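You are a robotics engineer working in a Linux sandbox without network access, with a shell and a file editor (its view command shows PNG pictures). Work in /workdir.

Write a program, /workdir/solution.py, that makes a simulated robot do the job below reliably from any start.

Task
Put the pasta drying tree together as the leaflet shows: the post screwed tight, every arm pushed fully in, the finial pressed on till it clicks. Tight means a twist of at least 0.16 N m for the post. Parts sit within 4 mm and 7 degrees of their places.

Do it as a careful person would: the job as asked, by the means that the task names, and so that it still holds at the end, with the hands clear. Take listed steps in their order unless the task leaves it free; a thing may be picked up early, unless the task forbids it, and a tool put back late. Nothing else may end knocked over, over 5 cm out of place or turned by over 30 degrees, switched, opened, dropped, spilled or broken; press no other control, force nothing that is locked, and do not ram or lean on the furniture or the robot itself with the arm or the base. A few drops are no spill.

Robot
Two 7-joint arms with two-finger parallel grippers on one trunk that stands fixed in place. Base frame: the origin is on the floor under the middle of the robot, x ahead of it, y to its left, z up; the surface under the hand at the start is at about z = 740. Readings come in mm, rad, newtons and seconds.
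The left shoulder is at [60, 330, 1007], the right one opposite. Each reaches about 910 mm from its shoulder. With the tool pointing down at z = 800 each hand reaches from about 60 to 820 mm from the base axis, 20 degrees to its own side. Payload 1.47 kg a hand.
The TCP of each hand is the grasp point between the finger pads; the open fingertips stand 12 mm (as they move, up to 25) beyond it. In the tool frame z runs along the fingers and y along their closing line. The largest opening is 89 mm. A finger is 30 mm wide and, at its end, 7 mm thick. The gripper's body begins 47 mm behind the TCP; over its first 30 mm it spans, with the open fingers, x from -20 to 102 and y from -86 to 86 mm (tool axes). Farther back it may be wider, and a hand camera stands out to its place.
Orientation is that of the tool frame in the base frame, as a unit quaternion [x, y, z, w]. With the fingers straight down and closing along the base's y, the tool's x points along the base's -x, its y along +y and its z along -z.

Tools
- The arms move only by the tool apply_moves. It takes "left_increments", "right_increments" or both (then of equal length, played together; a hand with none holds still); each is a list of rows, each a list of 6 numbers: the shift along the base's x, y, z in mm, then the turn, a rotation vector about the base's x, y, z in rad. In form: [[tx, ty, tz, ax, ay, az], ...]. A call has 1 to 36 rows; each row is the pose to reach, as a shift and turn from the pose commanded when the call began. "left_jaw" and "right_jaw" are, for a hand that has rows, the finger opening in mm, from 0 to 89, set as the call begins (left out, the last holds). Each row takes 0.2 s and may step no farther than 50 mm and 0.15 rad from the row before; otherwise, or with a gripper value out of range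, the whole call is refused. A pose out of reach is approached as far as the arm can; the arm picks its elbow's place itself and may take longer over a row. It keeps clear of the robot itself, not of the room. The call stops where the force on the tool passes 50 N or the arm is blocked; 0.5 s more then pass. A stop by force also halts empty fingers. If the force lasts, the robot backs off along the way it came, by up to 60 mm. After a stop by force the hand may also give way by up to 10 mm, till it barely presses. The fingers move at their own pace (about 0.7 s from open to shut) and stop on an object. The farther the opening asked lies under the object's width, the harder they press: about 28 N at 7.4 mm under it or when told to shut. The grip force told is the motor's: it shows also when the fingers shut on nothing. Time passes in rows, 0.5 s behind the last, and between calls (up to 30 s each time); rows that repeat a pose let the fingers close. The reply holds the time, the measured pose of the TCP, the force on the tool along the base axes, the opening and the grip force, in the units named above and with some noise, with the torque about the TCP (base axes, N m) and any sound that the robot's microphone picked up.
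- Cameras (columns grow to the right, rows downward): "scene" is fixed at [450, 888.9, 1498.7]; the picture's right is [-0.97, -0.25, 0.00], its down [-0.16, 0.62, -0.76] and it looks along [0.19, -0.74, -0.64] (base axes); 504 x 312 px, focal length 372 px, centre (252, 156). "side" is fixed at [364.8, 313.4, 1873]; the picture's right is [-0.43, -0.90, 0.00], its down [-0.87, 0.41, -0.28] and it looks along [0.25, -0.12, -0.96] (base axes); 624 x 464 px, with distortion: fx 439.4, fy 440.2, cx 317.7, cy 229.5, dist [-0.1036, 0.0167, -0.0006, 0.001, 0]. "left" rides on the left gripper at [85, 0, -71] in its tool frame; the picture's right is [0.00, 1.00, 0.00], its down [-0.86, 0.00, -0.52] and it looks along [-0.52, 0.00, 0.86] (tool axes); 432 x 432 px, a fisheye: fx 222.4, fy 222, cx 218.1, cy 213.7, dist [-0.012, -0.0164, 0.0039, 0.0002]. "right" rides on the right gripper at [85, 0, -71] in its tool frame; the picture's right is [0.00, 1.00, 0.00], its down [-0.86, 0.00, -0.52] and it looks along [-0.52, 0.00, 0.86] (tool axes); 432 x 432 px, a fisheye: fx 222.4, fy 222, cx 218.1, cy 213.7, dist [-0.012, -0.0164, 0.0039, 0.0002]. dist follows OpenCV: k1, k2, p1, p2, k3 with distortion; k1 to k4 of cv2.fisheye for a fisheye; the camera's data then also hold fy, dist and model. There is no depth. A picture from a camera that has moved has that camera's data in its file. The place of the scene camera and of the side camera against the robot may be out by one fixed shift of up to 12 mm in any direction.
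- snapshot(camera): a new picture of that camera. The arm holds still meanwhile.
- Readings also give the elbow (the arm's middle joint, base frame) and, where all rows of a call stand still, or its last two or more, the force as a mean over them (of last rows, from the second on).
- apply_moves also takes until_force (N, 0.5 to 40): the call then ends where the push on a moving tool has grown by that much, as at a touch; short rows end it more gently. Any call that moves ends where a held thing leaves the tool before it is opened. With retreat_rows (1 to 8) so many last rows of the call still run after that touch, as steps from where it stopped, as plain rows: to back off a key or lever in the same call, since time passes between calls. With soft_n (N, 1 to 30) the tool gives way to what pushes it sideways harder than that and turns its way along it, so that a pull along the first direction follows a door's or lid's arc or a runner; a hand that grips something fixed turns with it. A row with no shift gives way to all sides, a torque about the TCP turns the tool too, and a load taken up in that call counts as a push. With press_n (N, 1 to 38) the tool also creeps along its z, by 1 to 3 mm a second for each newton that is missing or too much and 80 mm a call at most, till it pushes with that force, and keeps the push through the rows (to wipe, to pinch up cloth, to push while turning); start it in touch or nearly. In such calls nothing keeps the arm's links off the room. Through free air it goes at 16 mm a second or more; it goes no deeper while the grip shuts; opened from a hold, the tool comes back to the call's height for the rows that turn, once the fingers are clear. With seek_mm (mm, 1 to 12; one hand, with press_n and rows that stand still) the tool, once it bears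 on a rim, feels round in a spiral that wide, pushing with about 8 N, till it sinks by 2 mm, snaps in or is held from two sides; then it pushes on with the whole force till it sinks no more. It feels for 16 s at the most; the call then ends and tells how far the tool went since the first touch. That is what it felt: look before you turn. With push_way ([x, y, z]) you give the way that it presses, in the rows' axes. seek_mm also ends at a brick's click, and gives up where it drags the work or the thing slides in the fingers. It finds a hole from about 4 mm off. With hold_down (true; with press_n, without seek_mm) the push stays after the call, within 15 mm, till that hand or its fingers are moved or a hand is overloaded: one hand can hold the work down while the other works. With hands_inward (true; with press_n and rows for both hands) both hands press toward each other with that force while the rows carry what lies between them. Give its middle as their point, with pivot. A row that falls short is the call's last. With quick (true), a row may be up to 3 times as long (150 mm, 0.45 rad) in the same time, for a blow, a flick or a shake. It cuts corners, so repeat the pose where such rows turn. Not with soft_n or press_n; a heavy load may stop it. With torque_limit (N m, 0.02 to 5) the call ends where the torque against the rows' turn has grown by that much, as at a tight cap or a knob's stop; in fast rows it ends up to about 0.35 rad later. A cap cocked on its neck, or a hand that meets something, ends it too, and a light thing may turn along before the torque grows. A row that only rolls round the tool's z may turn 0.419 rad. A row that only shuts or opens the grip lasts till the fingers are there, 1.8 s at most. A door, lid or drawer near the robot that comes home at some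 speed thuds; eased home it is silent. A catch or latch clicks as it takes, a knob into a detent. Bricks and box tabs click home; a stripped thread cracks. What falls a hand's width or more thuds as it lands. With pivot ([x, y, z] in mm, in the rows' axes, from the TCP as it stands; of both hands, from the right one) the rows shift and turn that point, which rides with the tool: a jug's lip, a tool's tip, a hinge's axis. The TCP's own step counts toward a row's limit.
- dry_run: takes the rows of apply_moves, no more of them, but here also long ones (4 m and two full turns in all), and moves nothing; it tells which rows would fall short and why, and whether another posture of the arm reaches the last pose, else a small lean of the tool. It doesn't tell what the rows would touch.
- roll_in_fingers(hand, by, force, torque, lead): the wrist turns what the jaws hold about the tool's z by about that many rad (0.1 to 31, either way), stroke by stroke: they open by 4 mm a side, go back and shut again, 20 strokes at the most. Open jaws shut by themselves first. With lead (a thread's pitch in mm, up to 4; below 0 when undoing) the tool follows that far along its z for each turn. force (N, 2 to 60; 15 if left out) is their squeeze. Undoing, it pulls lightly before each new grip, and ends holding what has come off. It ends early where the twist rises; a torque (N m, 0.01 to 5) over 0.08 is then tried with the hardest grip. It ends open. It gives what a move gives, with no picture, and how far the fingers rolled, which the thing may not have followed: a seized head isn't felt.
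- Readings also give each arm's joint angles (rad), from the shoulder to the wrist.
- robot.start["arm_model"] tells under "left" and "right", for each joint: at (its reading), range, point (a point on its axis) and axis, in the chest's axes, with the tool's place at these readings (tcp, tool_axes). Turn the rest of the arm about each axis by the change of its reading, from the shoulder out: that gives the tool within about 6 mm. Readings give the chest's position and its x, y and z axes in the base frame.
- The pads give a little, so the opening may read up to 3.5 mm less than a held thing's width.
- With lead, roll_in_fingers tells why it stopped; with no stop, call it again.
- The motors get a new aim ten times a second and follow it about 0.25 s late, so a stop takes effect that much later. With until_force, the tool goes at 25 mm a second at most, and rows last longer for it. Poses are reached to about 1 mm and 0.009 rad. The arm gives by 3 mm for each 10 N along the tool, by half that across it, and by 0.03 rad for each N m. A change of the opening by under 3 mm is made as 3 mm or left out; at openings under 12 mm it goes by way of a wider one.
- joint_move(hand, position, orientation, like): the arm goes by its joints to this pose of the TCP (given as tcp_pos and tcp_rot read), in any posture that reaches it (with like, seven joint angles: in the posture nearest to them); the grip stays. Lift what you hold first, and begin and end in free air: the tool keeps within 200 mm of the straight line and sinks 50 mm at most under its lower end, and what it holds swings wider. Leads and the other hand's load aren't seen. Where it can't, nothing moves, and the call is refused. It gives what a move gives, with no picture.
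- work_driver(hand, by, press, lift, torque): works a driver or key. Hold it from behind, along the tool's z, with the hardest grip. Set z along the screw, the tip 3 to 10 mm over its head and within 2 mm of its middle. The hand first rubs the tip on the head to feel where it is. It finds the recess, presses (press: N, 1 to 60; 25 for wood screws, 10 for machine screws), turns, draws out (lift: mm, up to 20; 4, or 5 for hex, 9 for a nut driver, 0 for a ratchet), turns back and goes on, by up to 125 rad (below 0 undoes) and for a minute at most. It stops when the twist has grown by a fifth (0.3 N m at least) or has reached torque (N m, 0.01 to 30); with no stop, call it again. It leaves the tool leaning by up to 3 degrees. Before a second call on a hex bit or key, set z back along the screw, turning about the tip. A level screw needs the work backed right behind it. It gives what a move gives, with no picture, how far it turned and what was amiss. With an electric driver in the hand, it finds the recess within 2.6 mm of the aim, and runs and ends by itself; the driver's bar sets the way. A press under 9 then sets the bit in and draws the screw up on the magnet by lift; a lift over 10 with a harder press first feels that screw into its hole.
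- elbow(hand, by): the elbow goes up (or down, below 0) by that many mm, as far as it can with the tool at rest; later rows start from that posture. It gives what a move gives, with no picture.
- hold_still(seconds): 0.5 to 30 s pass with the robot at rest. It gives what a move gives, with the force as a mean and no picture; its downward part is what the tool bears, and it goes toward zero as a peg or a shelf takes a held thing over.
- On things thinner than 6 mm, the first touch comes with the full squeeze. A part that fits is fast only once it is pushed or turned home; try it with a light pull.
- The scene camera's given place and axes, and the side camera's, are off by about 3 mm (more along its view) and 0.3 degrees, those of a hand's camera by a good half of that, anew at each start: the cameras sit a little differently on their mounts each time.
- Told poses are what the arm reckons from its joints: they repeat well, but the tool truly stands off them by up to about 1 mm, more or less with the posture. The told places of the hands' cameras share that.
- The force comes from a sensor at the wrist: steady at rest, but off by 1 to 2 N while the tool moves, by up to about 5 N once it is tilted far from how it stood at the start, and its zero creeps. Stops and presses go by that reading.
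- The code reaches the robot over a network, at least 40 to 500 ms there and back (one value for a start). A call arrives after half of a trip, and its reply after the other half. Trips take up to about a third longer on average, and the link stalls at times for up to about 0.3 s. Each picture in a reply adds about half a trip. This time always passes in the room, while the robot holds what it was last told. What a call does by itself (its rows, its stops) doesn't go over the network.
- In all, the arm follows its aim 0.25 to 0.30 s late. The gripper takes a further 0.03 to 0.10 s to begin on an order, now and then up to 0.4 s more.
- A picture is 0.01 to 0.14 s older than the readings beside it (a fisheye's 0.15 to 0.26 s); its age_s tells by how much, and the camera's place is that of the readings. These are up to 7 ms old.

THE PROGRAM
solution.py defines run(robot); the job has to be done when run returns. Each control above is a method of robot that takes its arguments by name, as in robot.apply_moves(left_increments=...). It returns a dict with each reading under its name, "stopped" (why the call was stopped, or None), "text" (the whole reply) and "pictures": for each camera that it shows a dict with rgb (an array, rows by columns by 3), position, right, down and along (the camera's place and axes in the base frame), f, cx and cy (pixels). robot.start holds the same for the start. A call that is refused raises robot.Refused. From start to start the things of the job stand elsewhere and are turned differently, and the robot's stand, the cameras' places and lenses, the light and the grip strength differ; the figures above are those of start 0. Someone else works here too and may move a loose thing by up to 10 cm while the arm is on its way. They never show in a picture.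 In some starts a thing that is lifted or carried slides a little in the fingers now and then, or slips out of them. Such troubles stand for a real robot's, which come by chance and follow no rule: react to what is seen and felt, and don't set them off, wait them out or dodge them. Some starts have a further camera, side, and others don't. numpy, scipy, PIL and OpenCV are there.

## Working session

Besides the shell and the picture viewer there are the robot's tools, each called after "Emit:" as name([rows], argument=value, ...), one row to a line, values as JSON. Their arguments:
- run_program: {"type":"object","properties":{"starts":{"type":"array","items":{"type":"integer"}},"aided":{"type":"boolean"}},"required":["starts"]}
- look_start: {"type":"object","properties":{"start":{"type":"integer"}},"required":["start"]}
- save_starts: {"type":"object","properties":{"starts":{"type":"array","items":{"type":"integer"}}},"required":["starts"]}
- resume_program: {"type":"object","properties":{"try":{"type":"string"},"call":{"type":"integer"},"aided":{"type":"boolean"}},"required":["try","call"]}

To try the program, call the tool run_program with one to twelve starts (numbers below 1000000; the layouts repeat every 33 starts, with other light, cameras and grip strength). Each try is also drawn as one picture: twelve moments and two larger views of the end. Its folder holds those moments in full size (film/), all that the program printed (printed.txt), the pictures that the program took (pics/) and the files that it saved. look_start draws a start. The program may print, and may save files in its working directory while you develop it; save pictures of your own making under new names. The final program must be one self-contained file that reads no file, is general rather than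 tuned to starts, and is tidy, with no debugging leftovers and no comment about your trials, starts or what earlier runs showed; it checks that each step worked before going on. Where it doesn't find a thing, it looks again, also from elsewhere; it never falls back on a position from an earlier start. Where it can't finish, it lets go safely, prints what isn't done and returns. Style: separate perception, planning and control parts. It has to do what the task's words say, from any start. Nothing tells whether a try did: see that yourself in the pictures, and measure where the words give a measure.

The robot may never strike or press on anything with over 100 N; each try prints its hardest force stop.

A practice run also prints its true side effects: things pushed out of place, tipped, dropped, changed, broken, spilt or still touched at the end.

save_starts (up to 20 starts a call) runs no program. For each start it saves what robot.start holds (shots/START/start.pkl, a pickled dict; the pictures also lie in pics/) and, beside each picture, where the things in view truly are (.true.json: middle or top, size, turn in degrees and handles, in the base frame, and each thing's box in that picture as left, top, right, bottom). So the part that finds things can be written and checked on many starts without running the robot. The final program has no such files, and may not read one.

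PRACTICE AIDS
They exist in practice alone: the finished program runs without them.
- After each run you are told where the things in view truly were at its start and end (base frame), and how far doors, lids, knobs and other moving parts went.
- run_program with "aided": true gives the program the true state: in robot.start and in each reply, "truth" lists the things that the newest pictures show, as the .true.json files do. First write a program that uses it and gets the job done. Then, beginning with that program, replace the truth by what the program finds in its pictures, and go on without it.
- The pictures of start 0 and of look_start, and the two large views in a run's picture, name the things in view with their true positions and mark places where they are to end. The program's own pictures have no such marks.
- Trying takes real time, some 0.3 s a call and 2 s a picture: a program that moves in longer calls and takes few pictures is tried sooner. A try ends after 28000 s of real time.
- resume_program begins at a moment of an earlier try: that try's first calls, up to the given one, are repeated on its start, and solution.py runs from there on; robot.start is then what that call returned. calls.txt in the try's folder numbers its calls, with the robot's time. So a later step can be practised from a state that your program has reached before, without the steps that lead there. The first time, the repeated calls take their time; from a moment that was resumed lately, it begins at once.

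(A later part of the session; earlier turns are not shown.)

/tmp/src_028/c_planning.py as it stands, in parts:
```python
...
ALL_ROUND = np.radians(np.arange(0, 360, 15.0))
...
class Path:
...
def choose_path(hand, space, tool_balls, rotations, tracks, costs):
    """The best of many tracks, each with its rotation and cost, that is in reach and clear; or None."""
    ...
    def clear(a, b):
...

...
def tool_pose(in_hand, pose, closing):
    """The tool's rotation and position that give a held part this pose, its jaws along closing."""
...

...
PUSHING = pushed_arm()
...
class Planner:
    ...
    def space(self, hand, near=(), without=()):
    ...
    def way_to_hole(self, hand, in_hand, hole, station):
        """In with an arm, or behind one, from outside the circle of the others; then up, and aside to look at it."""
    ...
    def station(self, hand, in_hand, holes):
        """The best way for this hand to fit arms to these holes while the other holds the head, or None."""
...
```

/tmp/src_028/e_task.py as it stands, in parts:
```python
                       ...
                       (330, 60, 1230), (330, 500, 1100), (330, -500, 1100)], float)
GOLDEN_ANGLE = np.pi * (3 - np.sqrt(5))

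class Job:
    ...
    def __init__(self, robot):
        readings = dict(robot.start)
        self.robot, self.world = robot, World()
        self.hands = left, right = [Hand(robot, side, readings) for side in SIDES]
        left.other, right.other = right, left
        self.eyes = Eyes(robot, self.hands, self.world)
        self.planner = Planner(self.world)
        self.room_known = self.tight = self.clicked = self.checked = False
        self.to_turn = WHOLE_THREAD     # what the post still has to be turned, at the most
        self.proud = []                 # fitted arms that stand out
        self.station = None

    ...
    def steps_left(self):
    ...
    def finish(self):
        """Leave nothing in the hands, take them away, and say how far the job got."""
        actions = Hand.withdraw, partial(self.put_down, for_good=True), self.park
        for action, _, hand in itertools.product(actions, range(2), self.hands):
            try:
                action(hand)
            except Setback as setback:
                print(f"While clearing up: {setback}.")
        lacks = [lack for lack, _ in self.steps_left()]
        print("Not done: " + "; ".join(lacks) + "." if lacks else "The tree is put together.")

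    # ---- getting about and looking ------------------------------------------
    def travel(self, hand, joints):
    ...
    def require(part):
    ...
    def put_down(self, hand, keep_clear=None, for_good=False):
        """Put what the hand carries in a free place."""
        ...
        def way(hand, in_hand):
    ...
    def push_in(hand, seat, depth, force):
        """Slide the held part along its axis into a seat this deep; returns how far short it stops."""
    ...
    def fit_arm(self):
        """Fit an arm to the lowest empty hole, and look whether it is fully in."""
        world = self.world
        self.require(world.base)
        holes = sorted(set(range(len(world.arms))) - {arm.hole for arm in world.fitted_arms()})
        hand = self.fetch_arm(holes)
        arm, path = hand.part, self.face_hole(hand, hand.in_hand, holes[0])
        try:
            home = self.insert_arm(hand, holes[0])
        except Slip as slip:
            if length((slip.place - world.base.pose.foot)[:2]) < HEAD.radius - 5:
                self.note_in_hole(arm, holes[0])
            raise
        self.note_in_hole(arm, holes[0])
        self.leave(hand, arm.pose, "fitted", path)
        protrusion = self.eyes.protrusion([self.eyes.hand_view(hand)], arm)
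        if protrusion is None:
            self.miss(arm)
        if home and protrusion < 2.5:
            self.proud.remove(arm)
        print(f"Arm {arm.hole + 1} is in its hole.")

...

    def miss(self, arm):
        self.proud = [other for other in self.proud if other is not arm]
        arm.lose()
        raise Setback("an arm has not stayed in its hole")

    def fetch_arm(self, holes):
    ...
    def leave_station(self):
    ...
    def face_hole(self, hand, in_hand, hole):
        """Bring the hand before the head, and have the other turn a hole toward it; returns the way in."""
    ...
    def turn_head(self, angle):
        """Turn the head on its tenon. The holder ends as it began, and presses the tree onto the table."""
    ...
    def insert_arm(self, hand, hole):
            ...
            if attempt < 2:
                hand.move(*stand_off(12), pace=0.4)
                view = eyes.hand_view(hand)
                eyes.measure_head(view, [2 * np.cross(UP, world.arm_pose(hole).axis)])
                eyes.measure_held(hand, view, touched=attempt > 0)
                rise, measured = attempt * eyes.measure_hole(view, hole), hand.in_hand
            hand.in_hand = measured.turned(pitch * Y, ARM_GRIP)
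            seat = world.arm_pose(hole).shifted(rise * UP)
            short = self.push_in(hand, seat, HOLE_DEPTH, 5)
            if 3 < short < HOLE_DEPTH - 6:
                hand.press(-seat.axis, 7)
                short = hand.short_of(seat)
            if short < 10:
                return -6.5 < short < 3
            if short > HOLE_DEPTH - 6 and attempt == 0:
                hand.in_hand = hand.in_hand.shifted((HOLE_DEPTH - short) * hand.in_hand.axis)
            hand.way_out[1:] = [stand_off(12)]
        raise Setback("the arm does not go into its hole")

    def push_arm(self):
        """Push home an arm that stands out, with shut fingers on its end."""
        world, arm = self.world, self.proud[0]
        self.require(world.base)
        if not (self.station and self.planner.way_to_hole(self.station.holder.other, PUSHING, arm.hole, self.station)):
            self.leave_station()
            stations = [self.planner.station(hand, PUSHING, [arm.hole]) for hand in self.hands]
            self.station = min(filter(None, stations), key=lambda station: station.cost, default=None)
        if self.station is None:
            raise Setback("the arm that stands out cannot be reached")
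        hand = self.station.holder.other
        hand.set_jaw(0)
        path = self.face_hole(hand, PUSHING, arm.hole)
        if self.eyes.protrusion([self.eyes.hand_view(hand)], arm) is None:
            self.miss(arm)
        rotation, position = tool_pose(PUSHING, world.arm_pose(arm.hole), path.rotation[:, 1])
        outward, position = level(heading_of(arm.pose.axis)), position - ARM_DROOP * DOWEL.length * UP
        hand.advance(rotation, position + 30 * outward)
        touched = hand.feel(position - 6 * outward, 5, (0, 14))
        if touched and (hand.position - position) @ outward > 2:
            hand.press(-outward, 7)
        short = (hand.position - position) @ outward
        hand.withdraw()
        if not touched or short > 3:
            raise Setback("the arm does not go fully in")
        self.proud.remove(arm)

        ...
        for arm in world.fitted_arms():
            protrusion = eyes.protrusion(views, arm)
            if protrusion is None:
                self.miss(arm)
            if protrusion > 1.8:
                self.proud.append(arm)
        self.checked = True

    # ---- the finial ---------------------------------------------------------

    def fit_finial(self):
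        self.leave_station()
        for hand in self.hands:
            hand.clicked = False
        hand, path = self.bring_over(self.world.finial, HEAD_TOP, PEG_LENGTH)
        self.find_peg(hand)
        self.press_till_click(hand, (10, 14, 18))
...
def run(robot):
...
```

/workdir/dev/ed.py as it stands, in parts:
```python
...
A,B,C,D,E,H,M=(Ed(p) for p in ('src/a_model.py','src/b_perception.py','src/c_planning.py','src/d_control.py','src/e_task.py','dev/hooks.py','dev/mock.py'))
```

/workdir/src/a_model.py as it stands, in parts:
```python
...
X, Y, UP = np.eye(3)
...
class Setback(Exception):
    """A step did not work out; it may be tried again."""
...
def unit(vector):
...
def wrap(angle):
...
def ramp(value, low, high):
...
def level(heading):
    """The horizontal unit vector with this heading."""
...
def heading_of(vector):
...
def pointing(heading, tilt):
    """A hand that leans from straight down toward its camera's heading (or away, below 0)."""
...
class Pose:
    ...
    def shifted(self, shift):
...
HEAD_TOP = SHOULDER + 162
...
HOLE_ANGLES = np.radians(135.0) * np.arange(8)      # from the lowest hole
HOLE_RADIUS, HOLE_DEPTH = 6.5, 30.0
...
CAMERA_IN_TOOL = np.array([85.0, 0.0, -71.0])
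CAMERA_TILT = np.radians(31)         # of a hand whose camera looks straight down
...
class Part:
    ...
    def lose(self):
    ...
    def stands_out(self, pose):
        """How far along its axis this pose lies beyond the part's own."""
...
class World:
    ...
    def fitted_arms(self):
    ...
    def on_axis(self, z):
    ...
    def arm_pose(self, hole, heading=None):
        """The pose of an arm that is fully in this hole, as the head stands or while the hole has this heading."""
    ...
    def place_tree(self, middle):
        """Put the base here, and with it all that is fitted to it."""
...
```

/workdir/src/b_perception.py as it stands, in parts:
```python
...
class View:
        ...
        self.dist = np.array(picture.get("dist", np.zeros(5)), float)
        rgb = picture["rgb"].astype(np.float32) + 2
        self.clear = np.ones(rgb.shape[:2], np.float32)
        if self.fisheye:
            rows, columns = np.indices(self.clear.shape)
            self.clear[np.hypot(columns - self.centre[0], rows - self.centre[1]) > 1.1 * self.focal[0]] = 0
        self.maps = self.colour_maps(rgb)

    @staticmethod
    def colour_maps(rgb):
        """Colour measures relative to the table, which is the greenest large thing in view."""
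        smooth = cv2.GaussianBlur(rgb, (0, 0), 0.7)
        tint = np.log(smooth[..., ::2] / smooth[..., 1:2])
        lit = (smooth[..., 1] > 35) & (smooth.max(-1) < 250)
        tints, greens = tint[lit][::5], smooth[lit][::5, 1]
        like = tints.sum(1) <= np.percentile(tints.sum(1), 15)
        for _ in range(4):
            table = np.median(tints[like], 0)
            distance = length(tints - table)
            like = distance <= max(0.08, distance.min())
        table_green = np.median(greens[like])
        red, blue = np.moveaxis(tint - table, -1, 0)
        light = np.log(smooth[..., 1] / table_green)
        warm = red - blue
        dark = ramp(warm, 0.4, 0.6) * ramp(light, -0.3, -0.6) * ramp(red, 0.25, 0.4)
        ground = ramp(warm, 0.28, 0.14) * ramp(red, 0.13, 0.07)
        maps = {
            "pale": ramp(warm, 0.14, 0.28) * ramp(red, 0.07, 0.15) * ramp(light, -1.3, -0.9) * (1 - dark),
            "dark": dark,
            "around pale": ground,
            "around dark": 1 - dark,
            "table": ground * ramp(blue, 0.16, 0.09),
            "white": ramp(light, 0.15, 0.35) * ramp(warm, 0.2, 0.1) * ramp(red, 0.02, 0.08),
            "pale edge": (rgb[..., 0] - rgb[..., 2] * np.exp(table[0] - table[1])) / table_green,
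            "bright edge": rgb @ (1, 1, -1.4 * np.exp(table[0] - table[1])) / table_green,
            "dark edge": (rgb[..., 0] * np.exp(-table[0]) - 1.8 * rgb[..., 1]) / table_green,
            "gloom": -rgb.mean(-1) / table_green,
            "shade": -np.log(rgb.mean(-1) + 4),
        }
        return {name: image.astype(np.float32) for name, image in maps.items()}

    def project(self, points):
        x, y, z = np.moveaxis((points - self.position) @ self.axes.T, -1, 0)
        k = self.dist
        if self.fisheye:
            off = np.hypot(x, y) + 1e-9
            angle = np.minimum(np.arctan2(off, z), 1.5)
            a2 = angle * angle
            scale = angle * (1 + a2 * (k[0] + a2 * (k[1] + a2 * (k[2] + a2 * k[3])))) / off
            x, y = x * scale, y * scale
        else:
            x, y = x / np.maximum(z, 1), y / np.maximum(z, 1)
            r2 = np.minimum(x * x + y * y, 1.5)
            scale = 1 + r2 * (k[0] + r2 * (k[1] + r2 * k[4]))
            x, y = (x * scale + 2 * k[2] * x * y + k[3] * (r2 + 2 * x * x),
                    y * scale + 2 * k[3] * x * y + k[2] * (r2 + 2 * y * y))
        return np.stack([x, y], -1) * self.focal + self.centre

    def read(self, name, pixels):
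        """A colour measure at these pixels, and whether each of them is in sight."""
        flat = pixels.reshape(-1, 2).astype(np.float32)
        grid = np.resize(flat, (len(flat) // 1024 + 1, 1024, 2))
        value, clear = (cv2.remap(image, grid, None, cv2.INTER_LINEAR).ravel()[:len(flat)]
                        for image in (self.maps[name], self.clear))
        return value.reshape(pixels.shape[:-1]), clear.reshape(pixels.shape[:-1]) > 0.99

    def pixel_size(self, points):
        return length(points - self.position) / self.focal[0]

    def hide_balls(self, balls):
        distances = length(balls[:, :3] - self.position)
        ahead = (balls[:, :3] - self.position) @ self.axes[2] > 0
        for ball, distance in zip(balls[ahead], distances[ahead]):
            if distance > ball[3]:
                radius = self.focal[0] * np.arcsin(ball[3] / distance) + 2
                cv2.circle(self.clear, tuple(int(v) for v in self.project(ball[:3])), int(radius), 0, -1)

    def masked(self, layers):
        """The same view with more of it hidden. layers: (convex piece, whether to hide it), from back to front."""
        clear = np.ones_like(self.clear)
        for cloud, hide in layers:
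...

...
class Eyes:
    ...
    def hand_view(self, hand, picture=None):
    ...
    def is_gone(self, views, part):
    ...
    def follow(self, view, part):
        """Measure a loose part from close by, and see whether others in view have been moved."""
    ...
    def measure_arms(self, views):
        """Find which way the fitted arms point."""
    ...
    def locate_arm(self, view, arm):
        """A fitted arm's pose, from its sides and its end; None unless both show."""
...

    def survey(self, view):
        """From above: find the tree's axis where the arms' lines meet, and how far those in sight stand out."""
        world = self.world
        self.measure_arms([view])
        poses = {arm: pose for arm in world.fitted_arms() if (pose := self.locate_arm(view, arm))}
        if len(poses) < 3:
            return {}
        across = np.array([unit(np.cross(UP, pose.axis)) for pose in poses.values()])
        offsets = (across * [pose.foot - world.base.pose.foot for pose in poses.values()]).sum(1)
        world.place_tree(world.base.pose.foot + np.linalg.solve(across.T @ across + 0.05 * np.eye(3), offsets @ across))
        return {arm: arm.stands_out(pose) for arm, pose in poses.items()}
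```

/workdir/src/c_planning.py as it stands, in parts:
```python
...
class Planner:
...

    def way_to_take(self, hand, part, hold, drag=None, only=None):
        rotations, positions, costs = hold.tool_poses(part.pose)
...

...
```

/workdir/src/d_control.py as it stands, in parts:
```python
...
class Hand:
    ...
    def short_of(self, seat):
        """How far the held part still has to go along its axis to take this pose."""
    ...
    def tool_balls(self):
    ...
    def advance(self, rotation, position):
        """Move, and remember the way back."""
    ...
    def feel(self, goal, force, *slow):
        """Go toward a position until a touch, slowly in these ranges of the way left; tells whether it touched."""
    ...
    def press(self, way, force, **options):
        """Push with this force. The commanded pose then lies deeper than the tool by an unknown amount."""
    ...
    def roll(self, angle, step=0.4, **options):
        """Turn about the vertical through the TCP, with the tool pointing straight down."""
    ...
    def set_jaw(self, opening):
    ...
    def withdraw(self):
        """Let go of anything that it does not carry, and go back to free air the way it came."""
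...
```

```bash
cd /workdir/dev && python3 - <<'EOF'
from ed import *
t=open('/workdir/src/b_perception.py').read()
a=t.index('    def survey(self, view):')
t=t[:a]+'''    def survey(self, view):
        """From above: centre the tree on its arms, and tell how far each of those in sight stands out."""
        world = self.world
        self.measure_arms([view])
        poses = {arm: pose for arm in world.fitted_arms() if (pose := self.locate_arm(view, arm))}
        if len(poses) < 4:
            return {}
        outward = np.array([arm.pose.axis for arm in poses])
        for _ in range(5):
            offsets = np.array([pose.foot - arm.pose.foot for arm, pose in poses.items()])
            out = (offsets * outward).sum(1)
            own = out - np.clip(out - np.median(out), -2, 2)        # what a shift of the tree does not explain
            world.place_tree(world.base.pose.foot + (offsets - own[:, None] * outward).mean(0))
        return {arm: arm.stands_out(pose) for arm, pose in poses.items()}


'''
open('/workdir/src/b_perception.py','w').write(t)

C('''    def way_to_take(self, hand, part, hold, drag=None, only=None):''','''    def way_to_survey(self, hand, arms, headings_used):
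        """To where the camera looks down on the tree from a new side, with few of these arms behind the fingers."""
        headings, backs = np.tile(ALL_ROUND, 2), np.repeat([30, 100], len(ALL_ROUND))
        rotations = pointing(headings, CAMERA_TILT)
        spots = self.world.on_axis(HEAD_TOP + 200) - backs[:, None] * level(headings)
        costs = backs / 35 + 8 * np.mean([level(headings) @ arm.pose.axis < -0.75 for arm in arms], 0)
        for used in headings_used:
            costs += 4 * ramp(np.abs(wrap(headings - used)), 0.9, 0.3)
        return choose_path(hand, self.space(hand), hand.tool_balls(), rotations,
                           (spots - rotations @ CAMERA_IN_TOOL)[:, None], costs)

    def way_to_take(self, hand, part, hold, drag=None, only=None):''')

E('''GOLDEN_ANGLE =''','''STANDING_OUT = (2.3, 3.0, 3.5)      # how far an arm may stand out before it is given a first, second and third push
GOLDEN_ANGLE =''')
E('''        self.proud = []                 # fitted arms that stand out
''','''        self.proud = []                 # fitted arms that stand out and are to be pushed
        self.stuck = []                 # those that still stand out after their last push
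        self.pushes = Counter()
''')
E('''        lacks = [lack for lack, _ in self.steps_left()]
''','''        lacks = [lack for lack, _ in self.steps_left()]
        lacks += [f"arm {arm.hole + 1} does not go fully in" for arm in self.stuck if arm.state == "fitted"]
''')
E('''        protrusion = self.eyes.protrusion([self.eyes.hand_view(hand)], arm)
        if protrusion is None:
            self.miss(arm)
        if home and protrusion < 2.5:
            self.proud.remove(arm)
''','''        if arm.stands_out(self.see_arm(hand, arm)) < 8 and home:
            self.proud.remove(arm)
''')
E('''    def miss(self, arm):
        self.proud = [other for other in self.proud if other is not arm]
        arm.lose()
        raise Setback("an arm has not stayed in its hole")
''','''    def see_arm(self, hand, arm):
        """A fitted arm's pose as the hand's camera shows it, or as it should be if that is not clear."""
        view = self.eyes.hand_view(hand)
        pose = self.eyes.locate_arm(view, arm)
        if pose is None:
            self.check_there(view, arm)
        return pose or arm.pose

    def check_there(self, view, arm):
        if self.eyes.is_gone([view], arm):
            self.proud, self.pushes[arm] = [other for other in self.proud if other is not arm], 0
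            arm.lose()
            raise Setback("an arm has not stayed in its hole")
''')
E('''            short = self.push_in(hand, seat, HOLE_DEPTH, 5)
            if 3 < short < HOLE_DEPTH - 6:
                hand.press(-seat.axis, 7)
                short = hand.short_of(seat)
            if short < 10:
                return -6.5 < short < 3
''','''            slack = hand.other.torque[2]
            short = self.push_in(hand, seat, HOLE_DEPTH, 5)
            if short < HOLE_DEPTH - 6:
                short = self.ease_in(hand, hand.position - short * seat.axis, seat.axis, slack)
            if short < 10:
                return short < 4
''')
t=open('/workdir/src/e_task.py').read()
a=t.index('    def push_arm(self):'); b=t.index('    # ---- the finial')
t=t[:a]+'''    @staticmethod
    def ease_in(hand, home, back, slack):
        """Press an arm home; returns how far the hand stays back from its place for that.

        An arm that binds sideways twists the head in the other hand, which then turns along.
        """
        for goes_left in (3, 2, 1, 0):
            hand.press(-back, 7)
            short, twist = (hand.position - home) @ back, hand.other.torque[2] - slack
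            if short < 0 or abs(twist) < 0.045 or not goes_left:
                return short
            hand.other.roll(0.03 * np.sign(twist))

    def push_arm(self):
        """Push home an arm that stands out, with shut fingers on its end, which rises as the arm goes in."""
        world, arm = self.world, self.proud[0]
        self.require(world.base)
        self.proud.remove(arm)
        self.pushes[arm] += 1
        self.checked = False
        if not (self.station and self.planner.way_to_hole(self.station.holder.other, PUSHING, arm.hole, self.station)):
            self.leave_station()
            stations = [self.planner.station(hand, PUSHING, [arm.hole]) for hand in self.hands]
            self.station = min(filter(None, stations), key=lambda station: station.cost, default=None)
        if self.station is None:
            raise Setback("the arm that stands out cannot be reached")
        hand = self.station.holder.other
        hand.set_jaw(0)
        path = self.face_hole(hand, PUSHING, arm.hole)
        world.turn_head(heading_of(self.see_arm(hand, arm).axis) - HOLE_ANGLES[arm.hole])
        seat = world.arm_pose(arm.hole)
        rotation, home = tool_pose(PUSHING, seat.shifted(-6 * UP), path.rotation[:, 1])
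        back = unit(seat.axis - 0.4 * UP)
        hand.advance(rotation, home + 30 * back)
        slack = hand.other.torque[2]
        if not hand.feel(home - 6 * back, 5, (0, 20)):
            raise Setback("the fingers have missed the end of the arm")
        self.ease_in(hand, home, back, slack)
        hand.way_out.append((rotation, home + 20 * back))
        hand.withdraw()

    def look_over(self):
        """See from above, and from as many sides as it takes, that every arm is still fully in."""
        self.require(self.world.base)
        self.leave_station()
        for hand in self.hands:
            self.put_down(hand)
            hand.set_jaw(0)
        measures, headings = {arm: [] for arm in self.world.fitted_arms()}, []
        while len(headings) < 4 and (unseen := [arm for arm in measures if not measures[arm]]):
            ways = [(path.cost, hand, path) for hand in self.hands
                    if (path := self.planner.way_to_survey(hand, unseen, headings))]
            if not ways:
                raise Setback("no hand gets over the tree to look at it")
            _, hand, path = min(ways, key=lambda way: way[0])
            self.travel(hand, path.first)
            headings.append(heading_of(path.rotation[:, 0]))
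            self.survey(hand, measures)
        self.stuck, self.checked = [], True
        for arm, pushes in ((arm, self.pushes[arm]) for arm in measures):
            protrusion = np.mean(measures[arm] or [STANDING_OUT[1]])        # unseen, it gets one push to be sure
            if protrusion > STANDING_OUT[min(pushes, 2)]:
                (self.proud if pushes < 3 else self.stuck).append(arm)

    def survey(self, hand, measures):
        """Add to each arm's measures how far it is seen to stand out."""
        hand.run(np.zeros((1, 6)))
        view = self.eyes.hand_view(hand)
        seen = self.eyes.survey(view)
        if not seen:
            self.eyes.follow(view, self.world.base)
        for arm in measures:
            if arm in seen:
                measures[arm].append(seen[arm])
            elif seen and not measures[arm]:
                self.check_there(view, arm)

'''+t[b:]
open('/workdir/src/e_task.py','w').write(t)
EOF
OMP_NUM_THREADS=1 python3 -W ignore t_look4.py; cat mock.py
```

```text
mean -0.08 sd 0.62 min/max -1.9 1.7 [-0.31  0.   -0.1  -0.21 -0.16  0.15 -0.19  0.25] nan 0.15625 one 0.71 0.2125
from common import *
LAY=pickle.load(open('/workdir/dev/layouts.pkl','rb'))
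class Refused(Exception): pass
class O:
    def __init__(s,sh,pose): s.shape,s.pose,s.on,s.by=sh,pose,None,None
class Mock:
    Refused=Refused
    def __init__(m,s,log=False,move=None,drop=None):
        d=start(s); m.d=d; L=LAY[s%33]; m.L=L; m.log=log; m.t=0; m.n=0; m.npic=0; m.warn={}; m.rng=np.random.default_rng(s); m.move=move; m.drop=drop; m.grips=0
        m.obj=[O(NAMES[n],Pose(f,a)) for n,f,a,y in L['obj']]; g=lambda sh:[o for o in m.obj if o.shape is sh][0]
        m.base,m.post,m.head,m.fin=g(BASE),g(POST),g(HEAD),g(FINIAL); m.yaw=np.radians([y for n,f,a,y in L['obj'] if 'head' in n][0]+180); m.screw=0
        m.arm={h:Arm(d,h) for h in SIDES}; m.q={h:np.array(d[h+'_joint angles'],float) for h in SIDES}; m.w={h:88.7 for h in SIDES}; m.has={h:None for h in SIDES}; m.tq={h:0 for h in SIDES}; m.braced=False; m.snap=False; m.snapn=12 if s%3 else 20; m.creep=()
        m.cam={}
        for h in SIDES:
            P=d['pictures'][h]; R,p=tool(d,h); m.cam[h]=(np.array([P[k] for k in('right','down','along')])@R,R.T@(np.array(P['position'])-p))
        m.rests=[o.pose for o in m.obj if o.shape is DOWEL]
        m.start={**d,**m.read(),'pictures':{c:m.render(c) for c in('left','right')}|{c:None for c in('scene','side')}}
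    def pose(m,h): R,p=m.arm[h].forward(m.q[h][None])[:2]; return R[0],p[0]
    def read(m,stopped=None,**k):
        r={'stopped':stopped,'clock':m.t,**k}
        for h in SIDES:
            R,p=m.pose(h); r.update({h+'_tcp_pos':p,h+'_tcp_rot':Rotation.from_matrix(R).as_quat(),h+'_joint angles':m.q[h].copy(),h+'_gripper_width':m.w[h],h+'_contact_force':np.zeros(3),h+'_ft_torque':m.tq[h]*UP})
        return r
    def render(m,c):
        P=dict(m.d['pictures'][c])
        if c in SIDES:
            R,p=m.pose(c); A=m.cam[c][0]@R.T; P.update(right=A[0],down=A[1],along=A[2],position=p+R@m.cam[c][1])
        H,W=P['rgb'].shape[:2]; P['rgb']=np.full((H,W,3),(90,115,85),np.uint8); v=View(P); u=(np.stack(np.meshgrid(np.arange(W),np.arange(H)),-1)-v.centre)/v.focal; r=length(u)+1e-9
        ray=(np.dstack([u*(np.sin(r*(1+.012*r*r+.012*r**4))/r)[...,None],np.cos(r*(1+.012*r*r+.012*r**4))]) if v.fisheye else np.dstack([u,np.ones((H,W))]))@v.axes
        t=(TABLE-v.position[2])/np.minimum(ray[...,2],-1e-3); G=v.position+ray*t[...,None]; fr,wall,sl=m.L['edges']
        im=P['rgb'].copy(); im[(G[...,0]<fr)|(abs(G[...,1])>700)]=(60,45,45); im[G[...,0]>wall]=(190,185,170)
        polys=[]
        def add(cloud,col,bias=0):
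            if ((cloud-v.position)@v.axes[2]).max()>0: polys.append((length(cloud.mean(0)-v.position)+bias,v.project(v.outline(cloud)),col))
        if m.L['leaf']:
            e,hd=m.L['leaf']; s=level(hd+np.pi/2)*210; up=LEAFLET_LEAN*level(hd)+265*UP
            add(np.array([e+a*s+b*up for a in np.linspace(-1,1,9) for b in np.linspace(0,1,9)]),(225,222,205),2000)
        for o in m.obj:
            for cl in (FITTED_DOWEL if o.shape is DOWEL and o.on else o.shape).clouds(o.pose): add(cl,(90,50,30) if o.shape is HEAD else (200,155,95),900 if o.shape is BASE else 0)
        hd=m.head.pose; dh=min(length(cl.mean(0)-v.position) for cl in HEAD.clouds(hd)[:1])
        if m.head.on:
            for z,a in zip(HOLE_HEIGHTS,HOLE_ANGLES+m.yaw):
                ar=np.linspace(0,6.28,24); M,N=head_surface(hd,a+np.arcsin(6.5*np.cos(ar)/21),z+6.5*np.sin(ar))
                if (unit(v.position-M)*N).sum(-1).min()>0: polys.append((dh-0.1,v.project(M),(25,15,10)))
        for h in SIDES:
            R,p=m.pose(h); tip,i=fingertip(m.w[h]),m.w[h]/2+.35
            for sg in(1,-1): add(np.array(list(itertools.product((-15,15),(sg*i,sg*(i+7)),(tip-40,tip))))@R.T+p,(22,22,22),-30)
        for _,pl,col in sorted(polys,key=lambda x:-x[0]): cv2.fillPoly(im,[np.round(pl*16).astype(np.int32)],col,cv2.LINE_8,4)
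        P['rgb']=np.clip(cv2.GaussianBlur(im,(0,0),0.8)+m.rng.normal(0,2,im.shape),0,255).astype(np.uint8); return P
    def snapshot(m,camera):
        m.npic+=1; P=m.render(camera); m.lastpic=P; return m.read(pictures={camera:P})
    def w_(m,k,v=None):
        if k not in m.warn: m.warn[k]=(m.n,v); m.log and print('   WARN',k,v)
    def tree(m):
        c=m.base.pose.foot
        if m.post.on: m.post.pose=Pose(at_height(c,BASE_TOP+max(0,5-m.screw/6.283*1.25)),UP)
        if m.head.on: m.head.pose=Pose(at_height(c,SHOULDER),UP)
        if m.fin.on: m.fin.pose=Pose(at_height(c,HEAD_TOP),UP)
        for o in m.obj:
            if o.shape is DOWEL and o.on:
                u=level(m.yaw+HOLE_ANGLES[o.on-1]); o.pose=Pose(at_height(c,SHOULDER+HOLE_HEIGHTS[o.on-1])+u*o.r,unit(u-0.033*UP))
    def setq(m,h,q):
        R0,p0=m.pose(h); m.q[h]=q; R,p=m.pose(h); o=m.has[h]; a=turn_vector(R@R0.T)[2]
        if (q<m.arm[h].low-0.15).any() or (q>m.arm[h].high+0.15).any(): m.w_('joint limit '+h,q)
        if o is m.base: o.pose=o.pose.shifted((p-p0)*(1,1,0))
        elif o is m.post and o.on: m.screw=min(m.screw-a,8*np.pi); m.tq[h]=m.tq[h] if abs(a)<0.003 else 0.4 if m.screw>=8*np.pi-1e-3 and m.braced and a<0 else 0
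        elif o is m.head and o.on: m.yaw+=a
        elif o and o.shape is DOWEL and o.on: o.r=max(ARM_START,o.r+(p-p0)@o.pose.axis)
        elif o: o.pose=o.by.moved(R,p)
        m.tree()
        if m.move and o is None:
            t=m.move[0](m)
            if length(t.pose.point(t.shape.length/2)-p)<m.move[1]:
                for _ in range(200):
                    c=t.pose.shifted(level(m.rng.uniform(0,6.3))*m.rng.uniform(40,100)); B=part_balls(t.shape,c) if t.shape is not BASE else np.array([[*c.point(13),95]])
                    if c.foot[0]>m.L['edges'][0]+60 and all(so.gap(B).min()>10 for x in m.obj if x is not t for so in Part(x.shape,x.pose).solids(0)): t.pose=c; break
                m.move=None
        if m.drop and o and not o.on and m.grips==m.drop and p[2]>m.zg+60 and o is not m.base:
            c=o.pose.point(o.shape.length/2); u=level(m.rng.uniform(0,6.3))
            for k in range(200):
                q_=Pose(at_height(c+m.rng.normal(0,10+k,3),TABLE+o.shape.radius)-u*o.shape.length/2,u)
                if q_.foot[0]>m.L['edges'][0]+60 and all(so.gap(part_balls(o.shape,q_)).min()>8 for x in m.obj if x is not o for so in Part(x.shape,x.pose).solids(0)) and all(length(r.point(80)-q_.point(o.shape.length/2))>130 for r in m.rests): break
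            o.pose=q_; m.has[h]=None; m.w[h]=0; m.drop=None
        B=m.arm[h].balls(q[None],hand_balls(m.w[h]))[0]; ot='left' if h=='right' else 'right'; B2=m.arm[ot].balls(m.q[ot][None],hand_balls(m.w[ot]))[0]
        g=(cdist(B[:,:3],B2[:,:3])-B[:,3:]-B2[:,3]).min()
        if g<5: m.w_('arm-arm',round(g))
        if (B[:,2]-B[:,3]).min()<TABLE-.5: m.w_('table')
        Bh=part_balls(o.shape,o.pose)-(0,0,0,0.25*o.shape.radius) if o and not o.on and o is not m.base else None
        for x in m.obj:
            if x is m.has[h] or length(x.pose.foot-p)>600: continue
            so=Part(x.shape,x.pose).solids(0); g=min(s.gap(B).min() for s in so)
            if g<-1.5 and not (m.w[h]<5 and x.on and x.shape in (DOWEL,FINIAL) and g>-4): m.w_(f'{h} hits {x.shape.name}',round(g))
            if Bh is not None and not(x.on or x is m.base) and min(s.gap(Bh).min() for s in so)<-1: m.w_(f'held {o.shape.name} hits {x.shape.name}')
    def tip(m,o): return min((o.pose,o.pose.reversed(160)),key=lambda q:length((q.foot-m.base.pose.foot)[:2]))
    def contact(m,h):
        o=m.has[h]; R,p=m.pose(h); c=m.base.pose.foot
        if o is None:
            if m.w[h]>5: return False
            f=p+R@(-15,0,25); f2=p+R@(0,0,25)
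            if length((f-c)[:2])<89 and f[2]<=BASE_TOP: m.braced=True; return True
            if m.fin.on and length((f2-c)[:2])<10: return f2[2]<=HEAD_TOP+36
            e=p+R@(15,0,25)
            for x in m.obj:
                if x.shape is DOWEL and x.on:
                    d=e-x.pose.point(160)
                    if length(d)<5 and d@x.pose.axis<0: x.r=max(ARM_START,x.r+d@x.pose.axis); m.tree(); m.w_('pushed %d'%x.on,round(length(d),1)); return x.r<=ARM_START
            return bool(m.post.on) and length((f2-c)[:2])<10 and f2[2]<=m.post.pose.foot[2]+134
        if o.shape is DOWEL and m.head.on and o.pose.foot[2]>880:
            q=m.tip(o); d=q.foot-c; r=d@unit(q.axis*(1,1,0))
            if r>21: return False
            k=np.argmin(abs(q.foot[2]-SHOULDER-HOLE_HEIGHTS)); u=level(m.yaw+HOLE_ANGLES[k]); e=np.hypot(q.foot[2]-SHOULDER-HOLE_HEIGHTS[k],np.cross(u,d)[2])
            if r>19: m.err=e
            if e>2 and not o.on: m.w_(f'rim {k}',round(e,1)); return True
            return r<=ARM_START
        for t,z,dp,tol in((m.post,771,7,1.5),(m.head,SHOULDER,24,3),(m.fin,HEAD_TOP+1,9,0.7)):
            e=length((o.pose.foot-c)[:2])
            if o is t and e<20:
                if e>tol and o.pose.foot[2]<=z+dp: m.w_('rim '+o.shape.name,round(e,1)); return True
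                return o.pose.foot[2]<=z
        return np.vstack(o.shape.clouds(o.pose))[:,2].min()<=(754 if o.shape is DOWEL else TABLE)
    def jaw(m,h,w):
        R,p=m.pose(h); o=m.has[h]; c=m.base.pose.foot
        if w>m.w[h]:
            m.w[h]=w; m.has[h]=None; m.tq[h]=0
            if o and not o.on and o is not m.base:
                if o.shape is DOWEL and o.pose.foot[2]>880:
                    q=m.tip(o); o.on=1+int(np.argmin(abs(q.foot[2]-SHOULDER-HOLE_HEIGHTS))); o.r=(q.foot-c)@q.axis
                elif length((o.pose.foot-c)[:2])<4: o.on=1
                else:
                    low=np.vstack(o.shape.clouds(o.pose))[:,2].min()-(754 if o.shape is DOWEL else TABLE)
                    if low>1.5: m.w_('dropped '+o.shape.name,low)
                m.tree()
            return
        if o: return
        for x in m.obj:
            al=np.arange(0,38 if x is m.base else x.shape.length,1.); Q=x.pose.seen_from(R,p); P=Q.point(al); rad=np.where(al>26,4.,0) if x is m.base else x.shape.radius_at(al)
            ok=(abs(P[:,0])<15)&(P[:,2]<fingertip(2*rad.max()))&(P[:,2]>-20)&(abs(P[:,1])+rad<m.w[h]/2+.5)&(rad>0)
            if ok.any() and 2*rad[ok].max()>w:
                i=np.flatnonzero(ok)[ok.sum()//2]; m.w[h]=2*rad[ok].max()-.4; m.has[h]=x
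                if not x.on and x is not m.base: a=unit(Q.axis*(1,0,1)); x.by=Pose(P[i]*(1,0,1)-al[i]*a,a); x.pose=x.by.moved(R,p); m.grips+=1; m.zg=p[2]
                return
        m.w[h]=w
    def apply_moves(m,**k):
        h='left' if 'left_increments' in k else 'right'; rows=np.array(k[h+'_increments']); m.n+=1; m.t+=0.6+.2*len(rows); R0,p0=m.pose(h); stopped=None; ex={}
        st=np.diff(np.vstack([np.zeros(6),rows]),axis=0); roll=not rows[:,:5].any()
        if len(rows)>36 or length(st[:,:3]).max()>50 or length(st[:,3:]).max()>(0.419 if roll else 0.15): raise Refused('row too long')
        if h+'_jaw' in k: m.jaw(h,k[h+'_jaw'])
        if m.has[h] is None and not k.get('hold_down') and m.w[h]<5: m.braced=False
        if 'seek_mm' in k: o=m.has[h]; rows=np.array([[*(m.base.pose.foot-o.pose.foot)[:2],-z,0,0,0] for z in np.arange(0,30,.5)])
        elif 'press_n' in k:
            rows=np.array([[*(np.array(k['push_way'])*z),0,0,0] for z in np.arange(0,30,.5)])
            if (m.fin.on or m.has[h] is m.fin) and k['press_n']>m.snapn and k['push_way'][2]<-.9:
                ex['heard']='snap'; m.snap=True
                for x in m.obj:
                    if x.shape is DOWEL and x.on in m.creep: x.r+=4
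                m.tree()
        elif 'until_force' in k: rows=np.outer(np.linspace(0,1,int(length(rows[-1,:3])/(0.6 if m.has[h] or m.w[h]<5 else 8))+2)[1:],rows[-1])
        for r in rows if rows.any() else ():
            q,ok=m.arm[h].solve(m.q[h][None],(turn(r[3:])@R0)[None],(p0+r[:3])[None],1)
            for _ in range(6):
                R,p=m.arm[h].forward(q)[:2]
                if length(p[0]-p0-r[:3])<0.05: break
                q=m.arm[h].solve(q,(turn(r[3:])@R0)[None],(p0+r[:3]+(p0+r[:3]-p[0])/(length(p0+r[:3]-p[0])+1e-9)*1.6*0)[None],2)[0] if length(p[0]-p0-r[:3])>1.6 else m.fine(h,q,turn(r[3:])@R0,p0+r[:3])
            m.setq(h,q[0])
            if ('until_force' in k or 'press_n' in k) and m.contact(h): stopped='force' if 'until_force' in k else None; break
            if 'torque_limit' in k and m.tq[h]: stopped='torque'; break
        if m.log: print(m.n,h,'move',len(rows),m.pose(h)[1],round(m.w[h],1),{a:b for a,b in k.items() if 'incr' not in a},stopped)
        return m.read(stopped,**ex)
    def fine(m,h,q,R,p):
        r,x,P,A=m.arm[h].forward(q); e=np.r_[(p-x[0])/300,turn_vector(R@r[0].T)]; J=np.hstack([np.cross(A[0],x[0]-P[0])/300,A[0]]).T
        return q+np.linalg.lstsq(J,e,rcond=1e-3)[0]
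    def joint_move(m,hand,position,orientation,like):
        m.n+=1; q0=m.q[hand]; q1=np.array(like); m.t+=.6+abs(q1-q0).max()/.8
        for q in np.linspace(q0,q1,int(abs(q1-q0).max()*12)+2)[1:]: m.setq(hand,q)
        if m.log: print(m.n,hand,'joint',np.array(position),q1)
        return m.read()
    def ok(m): return m.post.on and m.screw>=8*np.pi and m.head.on and m.snap and sorted(o.on or 0 for o in m.obj if o.shape is DOWEL)==list(range(1,9)) and max(o.r for o in m.obj if o.shape is DOWEL)<ARM_START+2
if __name__=='__main__':
    import io,contextlib,traceback
    log='-v' in sys.argv; opt=dict(a.split('=') for a in sys.argv[1:] if '=' in a)
    for s in [int(a) for a in sys.argv[1:] if a.isdigit()]:
        mv=(lambda m:getattr(m,opt['move']),130) if 'move' in opt else None
        m=Mock(s,log,mv,int(opt.get('drop',0))); t0=time.time(); out=io.StringIO(); m.creep=eval(opt.get('creep','()'))
        try:
            with contextlib.redirect_stdout(sys.stdout if log else out): S.run(m)
        except Exception: traceback.print_exc()
        msgs=[l for l in out.getvalue().split('\n') if l and not l.startswith(('Arm ','The '))]
        print(s,'OK' if m.ok() else 'FAIL',f'sim {m.t:.0f}s calls {m.n} pics {m.npic} cpu {time.time()-t0:.0f}s grips {m.grips}',m.warn,list(dict.fromkeys(msgs)),flush=True)
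```

```bash
cd /workdir && wc -l src/*.py && cat build.sh && ls dev && awk 'length>120{print FILENAME": "FNR}' src/*.py; grep -n "miss\b\|protrusion\|look_from" src/*.py | head -20
```

```text
   353 src/a_model.py
   740 src/b_perception.py
   560 src/c_planning.py
   172 src/d_control.py
   741 src/e_task.py
  2566 total
#!/bin/sh
# ./build.sh -> clean solution.py ; ./build.sh dev -> with logging hooks
cd /workdir; cat src/[a-e]_*.py > solution.py
[ "$1" = dev ] && printf '\n\nexec(compile(open("/workdir/dev/hooks.py").read(), "hooks.py", "exec"))\n' >> solution.py
python3 -m py_compile solution.py && wc -l solution.py
colstat.py
common.py
dbg_set.py
dbg_travel.py
ed.py
g2.py
g_look.py
grab.py
grab2.py
holes.py
hooks.py
layouts.pkl
lk.py
mklay.py
mock.py
prof.py
rec.py
replay.py
slips.py
stress_a.json
stress_pin.json
t_balls.py
t_bind.py
t_cal.py
t_creep.py
t_end.py
t_end2.py
t_fin.py
t_fin2.py
t_fin3.py
t_find.py
t_fit.py
t_head.py
t_head2.py
t_head3.py
t_held.py
t_held2.py
t_hole.py
t_hole2.py
t_look.py
t_look2.py
t_look3.py
t_look4.py
t_mount.py
t_mount2.py
t_mount3.py
t_mount4.py
t_mount5.py
t_near.py
t_near2.py
t_near3.py
t_reach.py
t_ref.py
t_ref2.py
t_stud.py
t_tq.py
src/e_task.py:144:    def look_from(self, *spots):
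src/e_task.py:159:        yield from filter(None, map(self.look_from, VIEWPOINTS))
src/e_task.py:166:            if views := self.look_from(over + 0.29 * height * across, over - 0.29 * height * across):
src/e_task.py:673:            protrusion = np.mean(measures[arm] or [STANDING_OUT[1]])        # unseen, it gets one push to be sure
src/e_task.py:674:            if protrusion > STANDING_OUT[min(pushes, 2)]:
```

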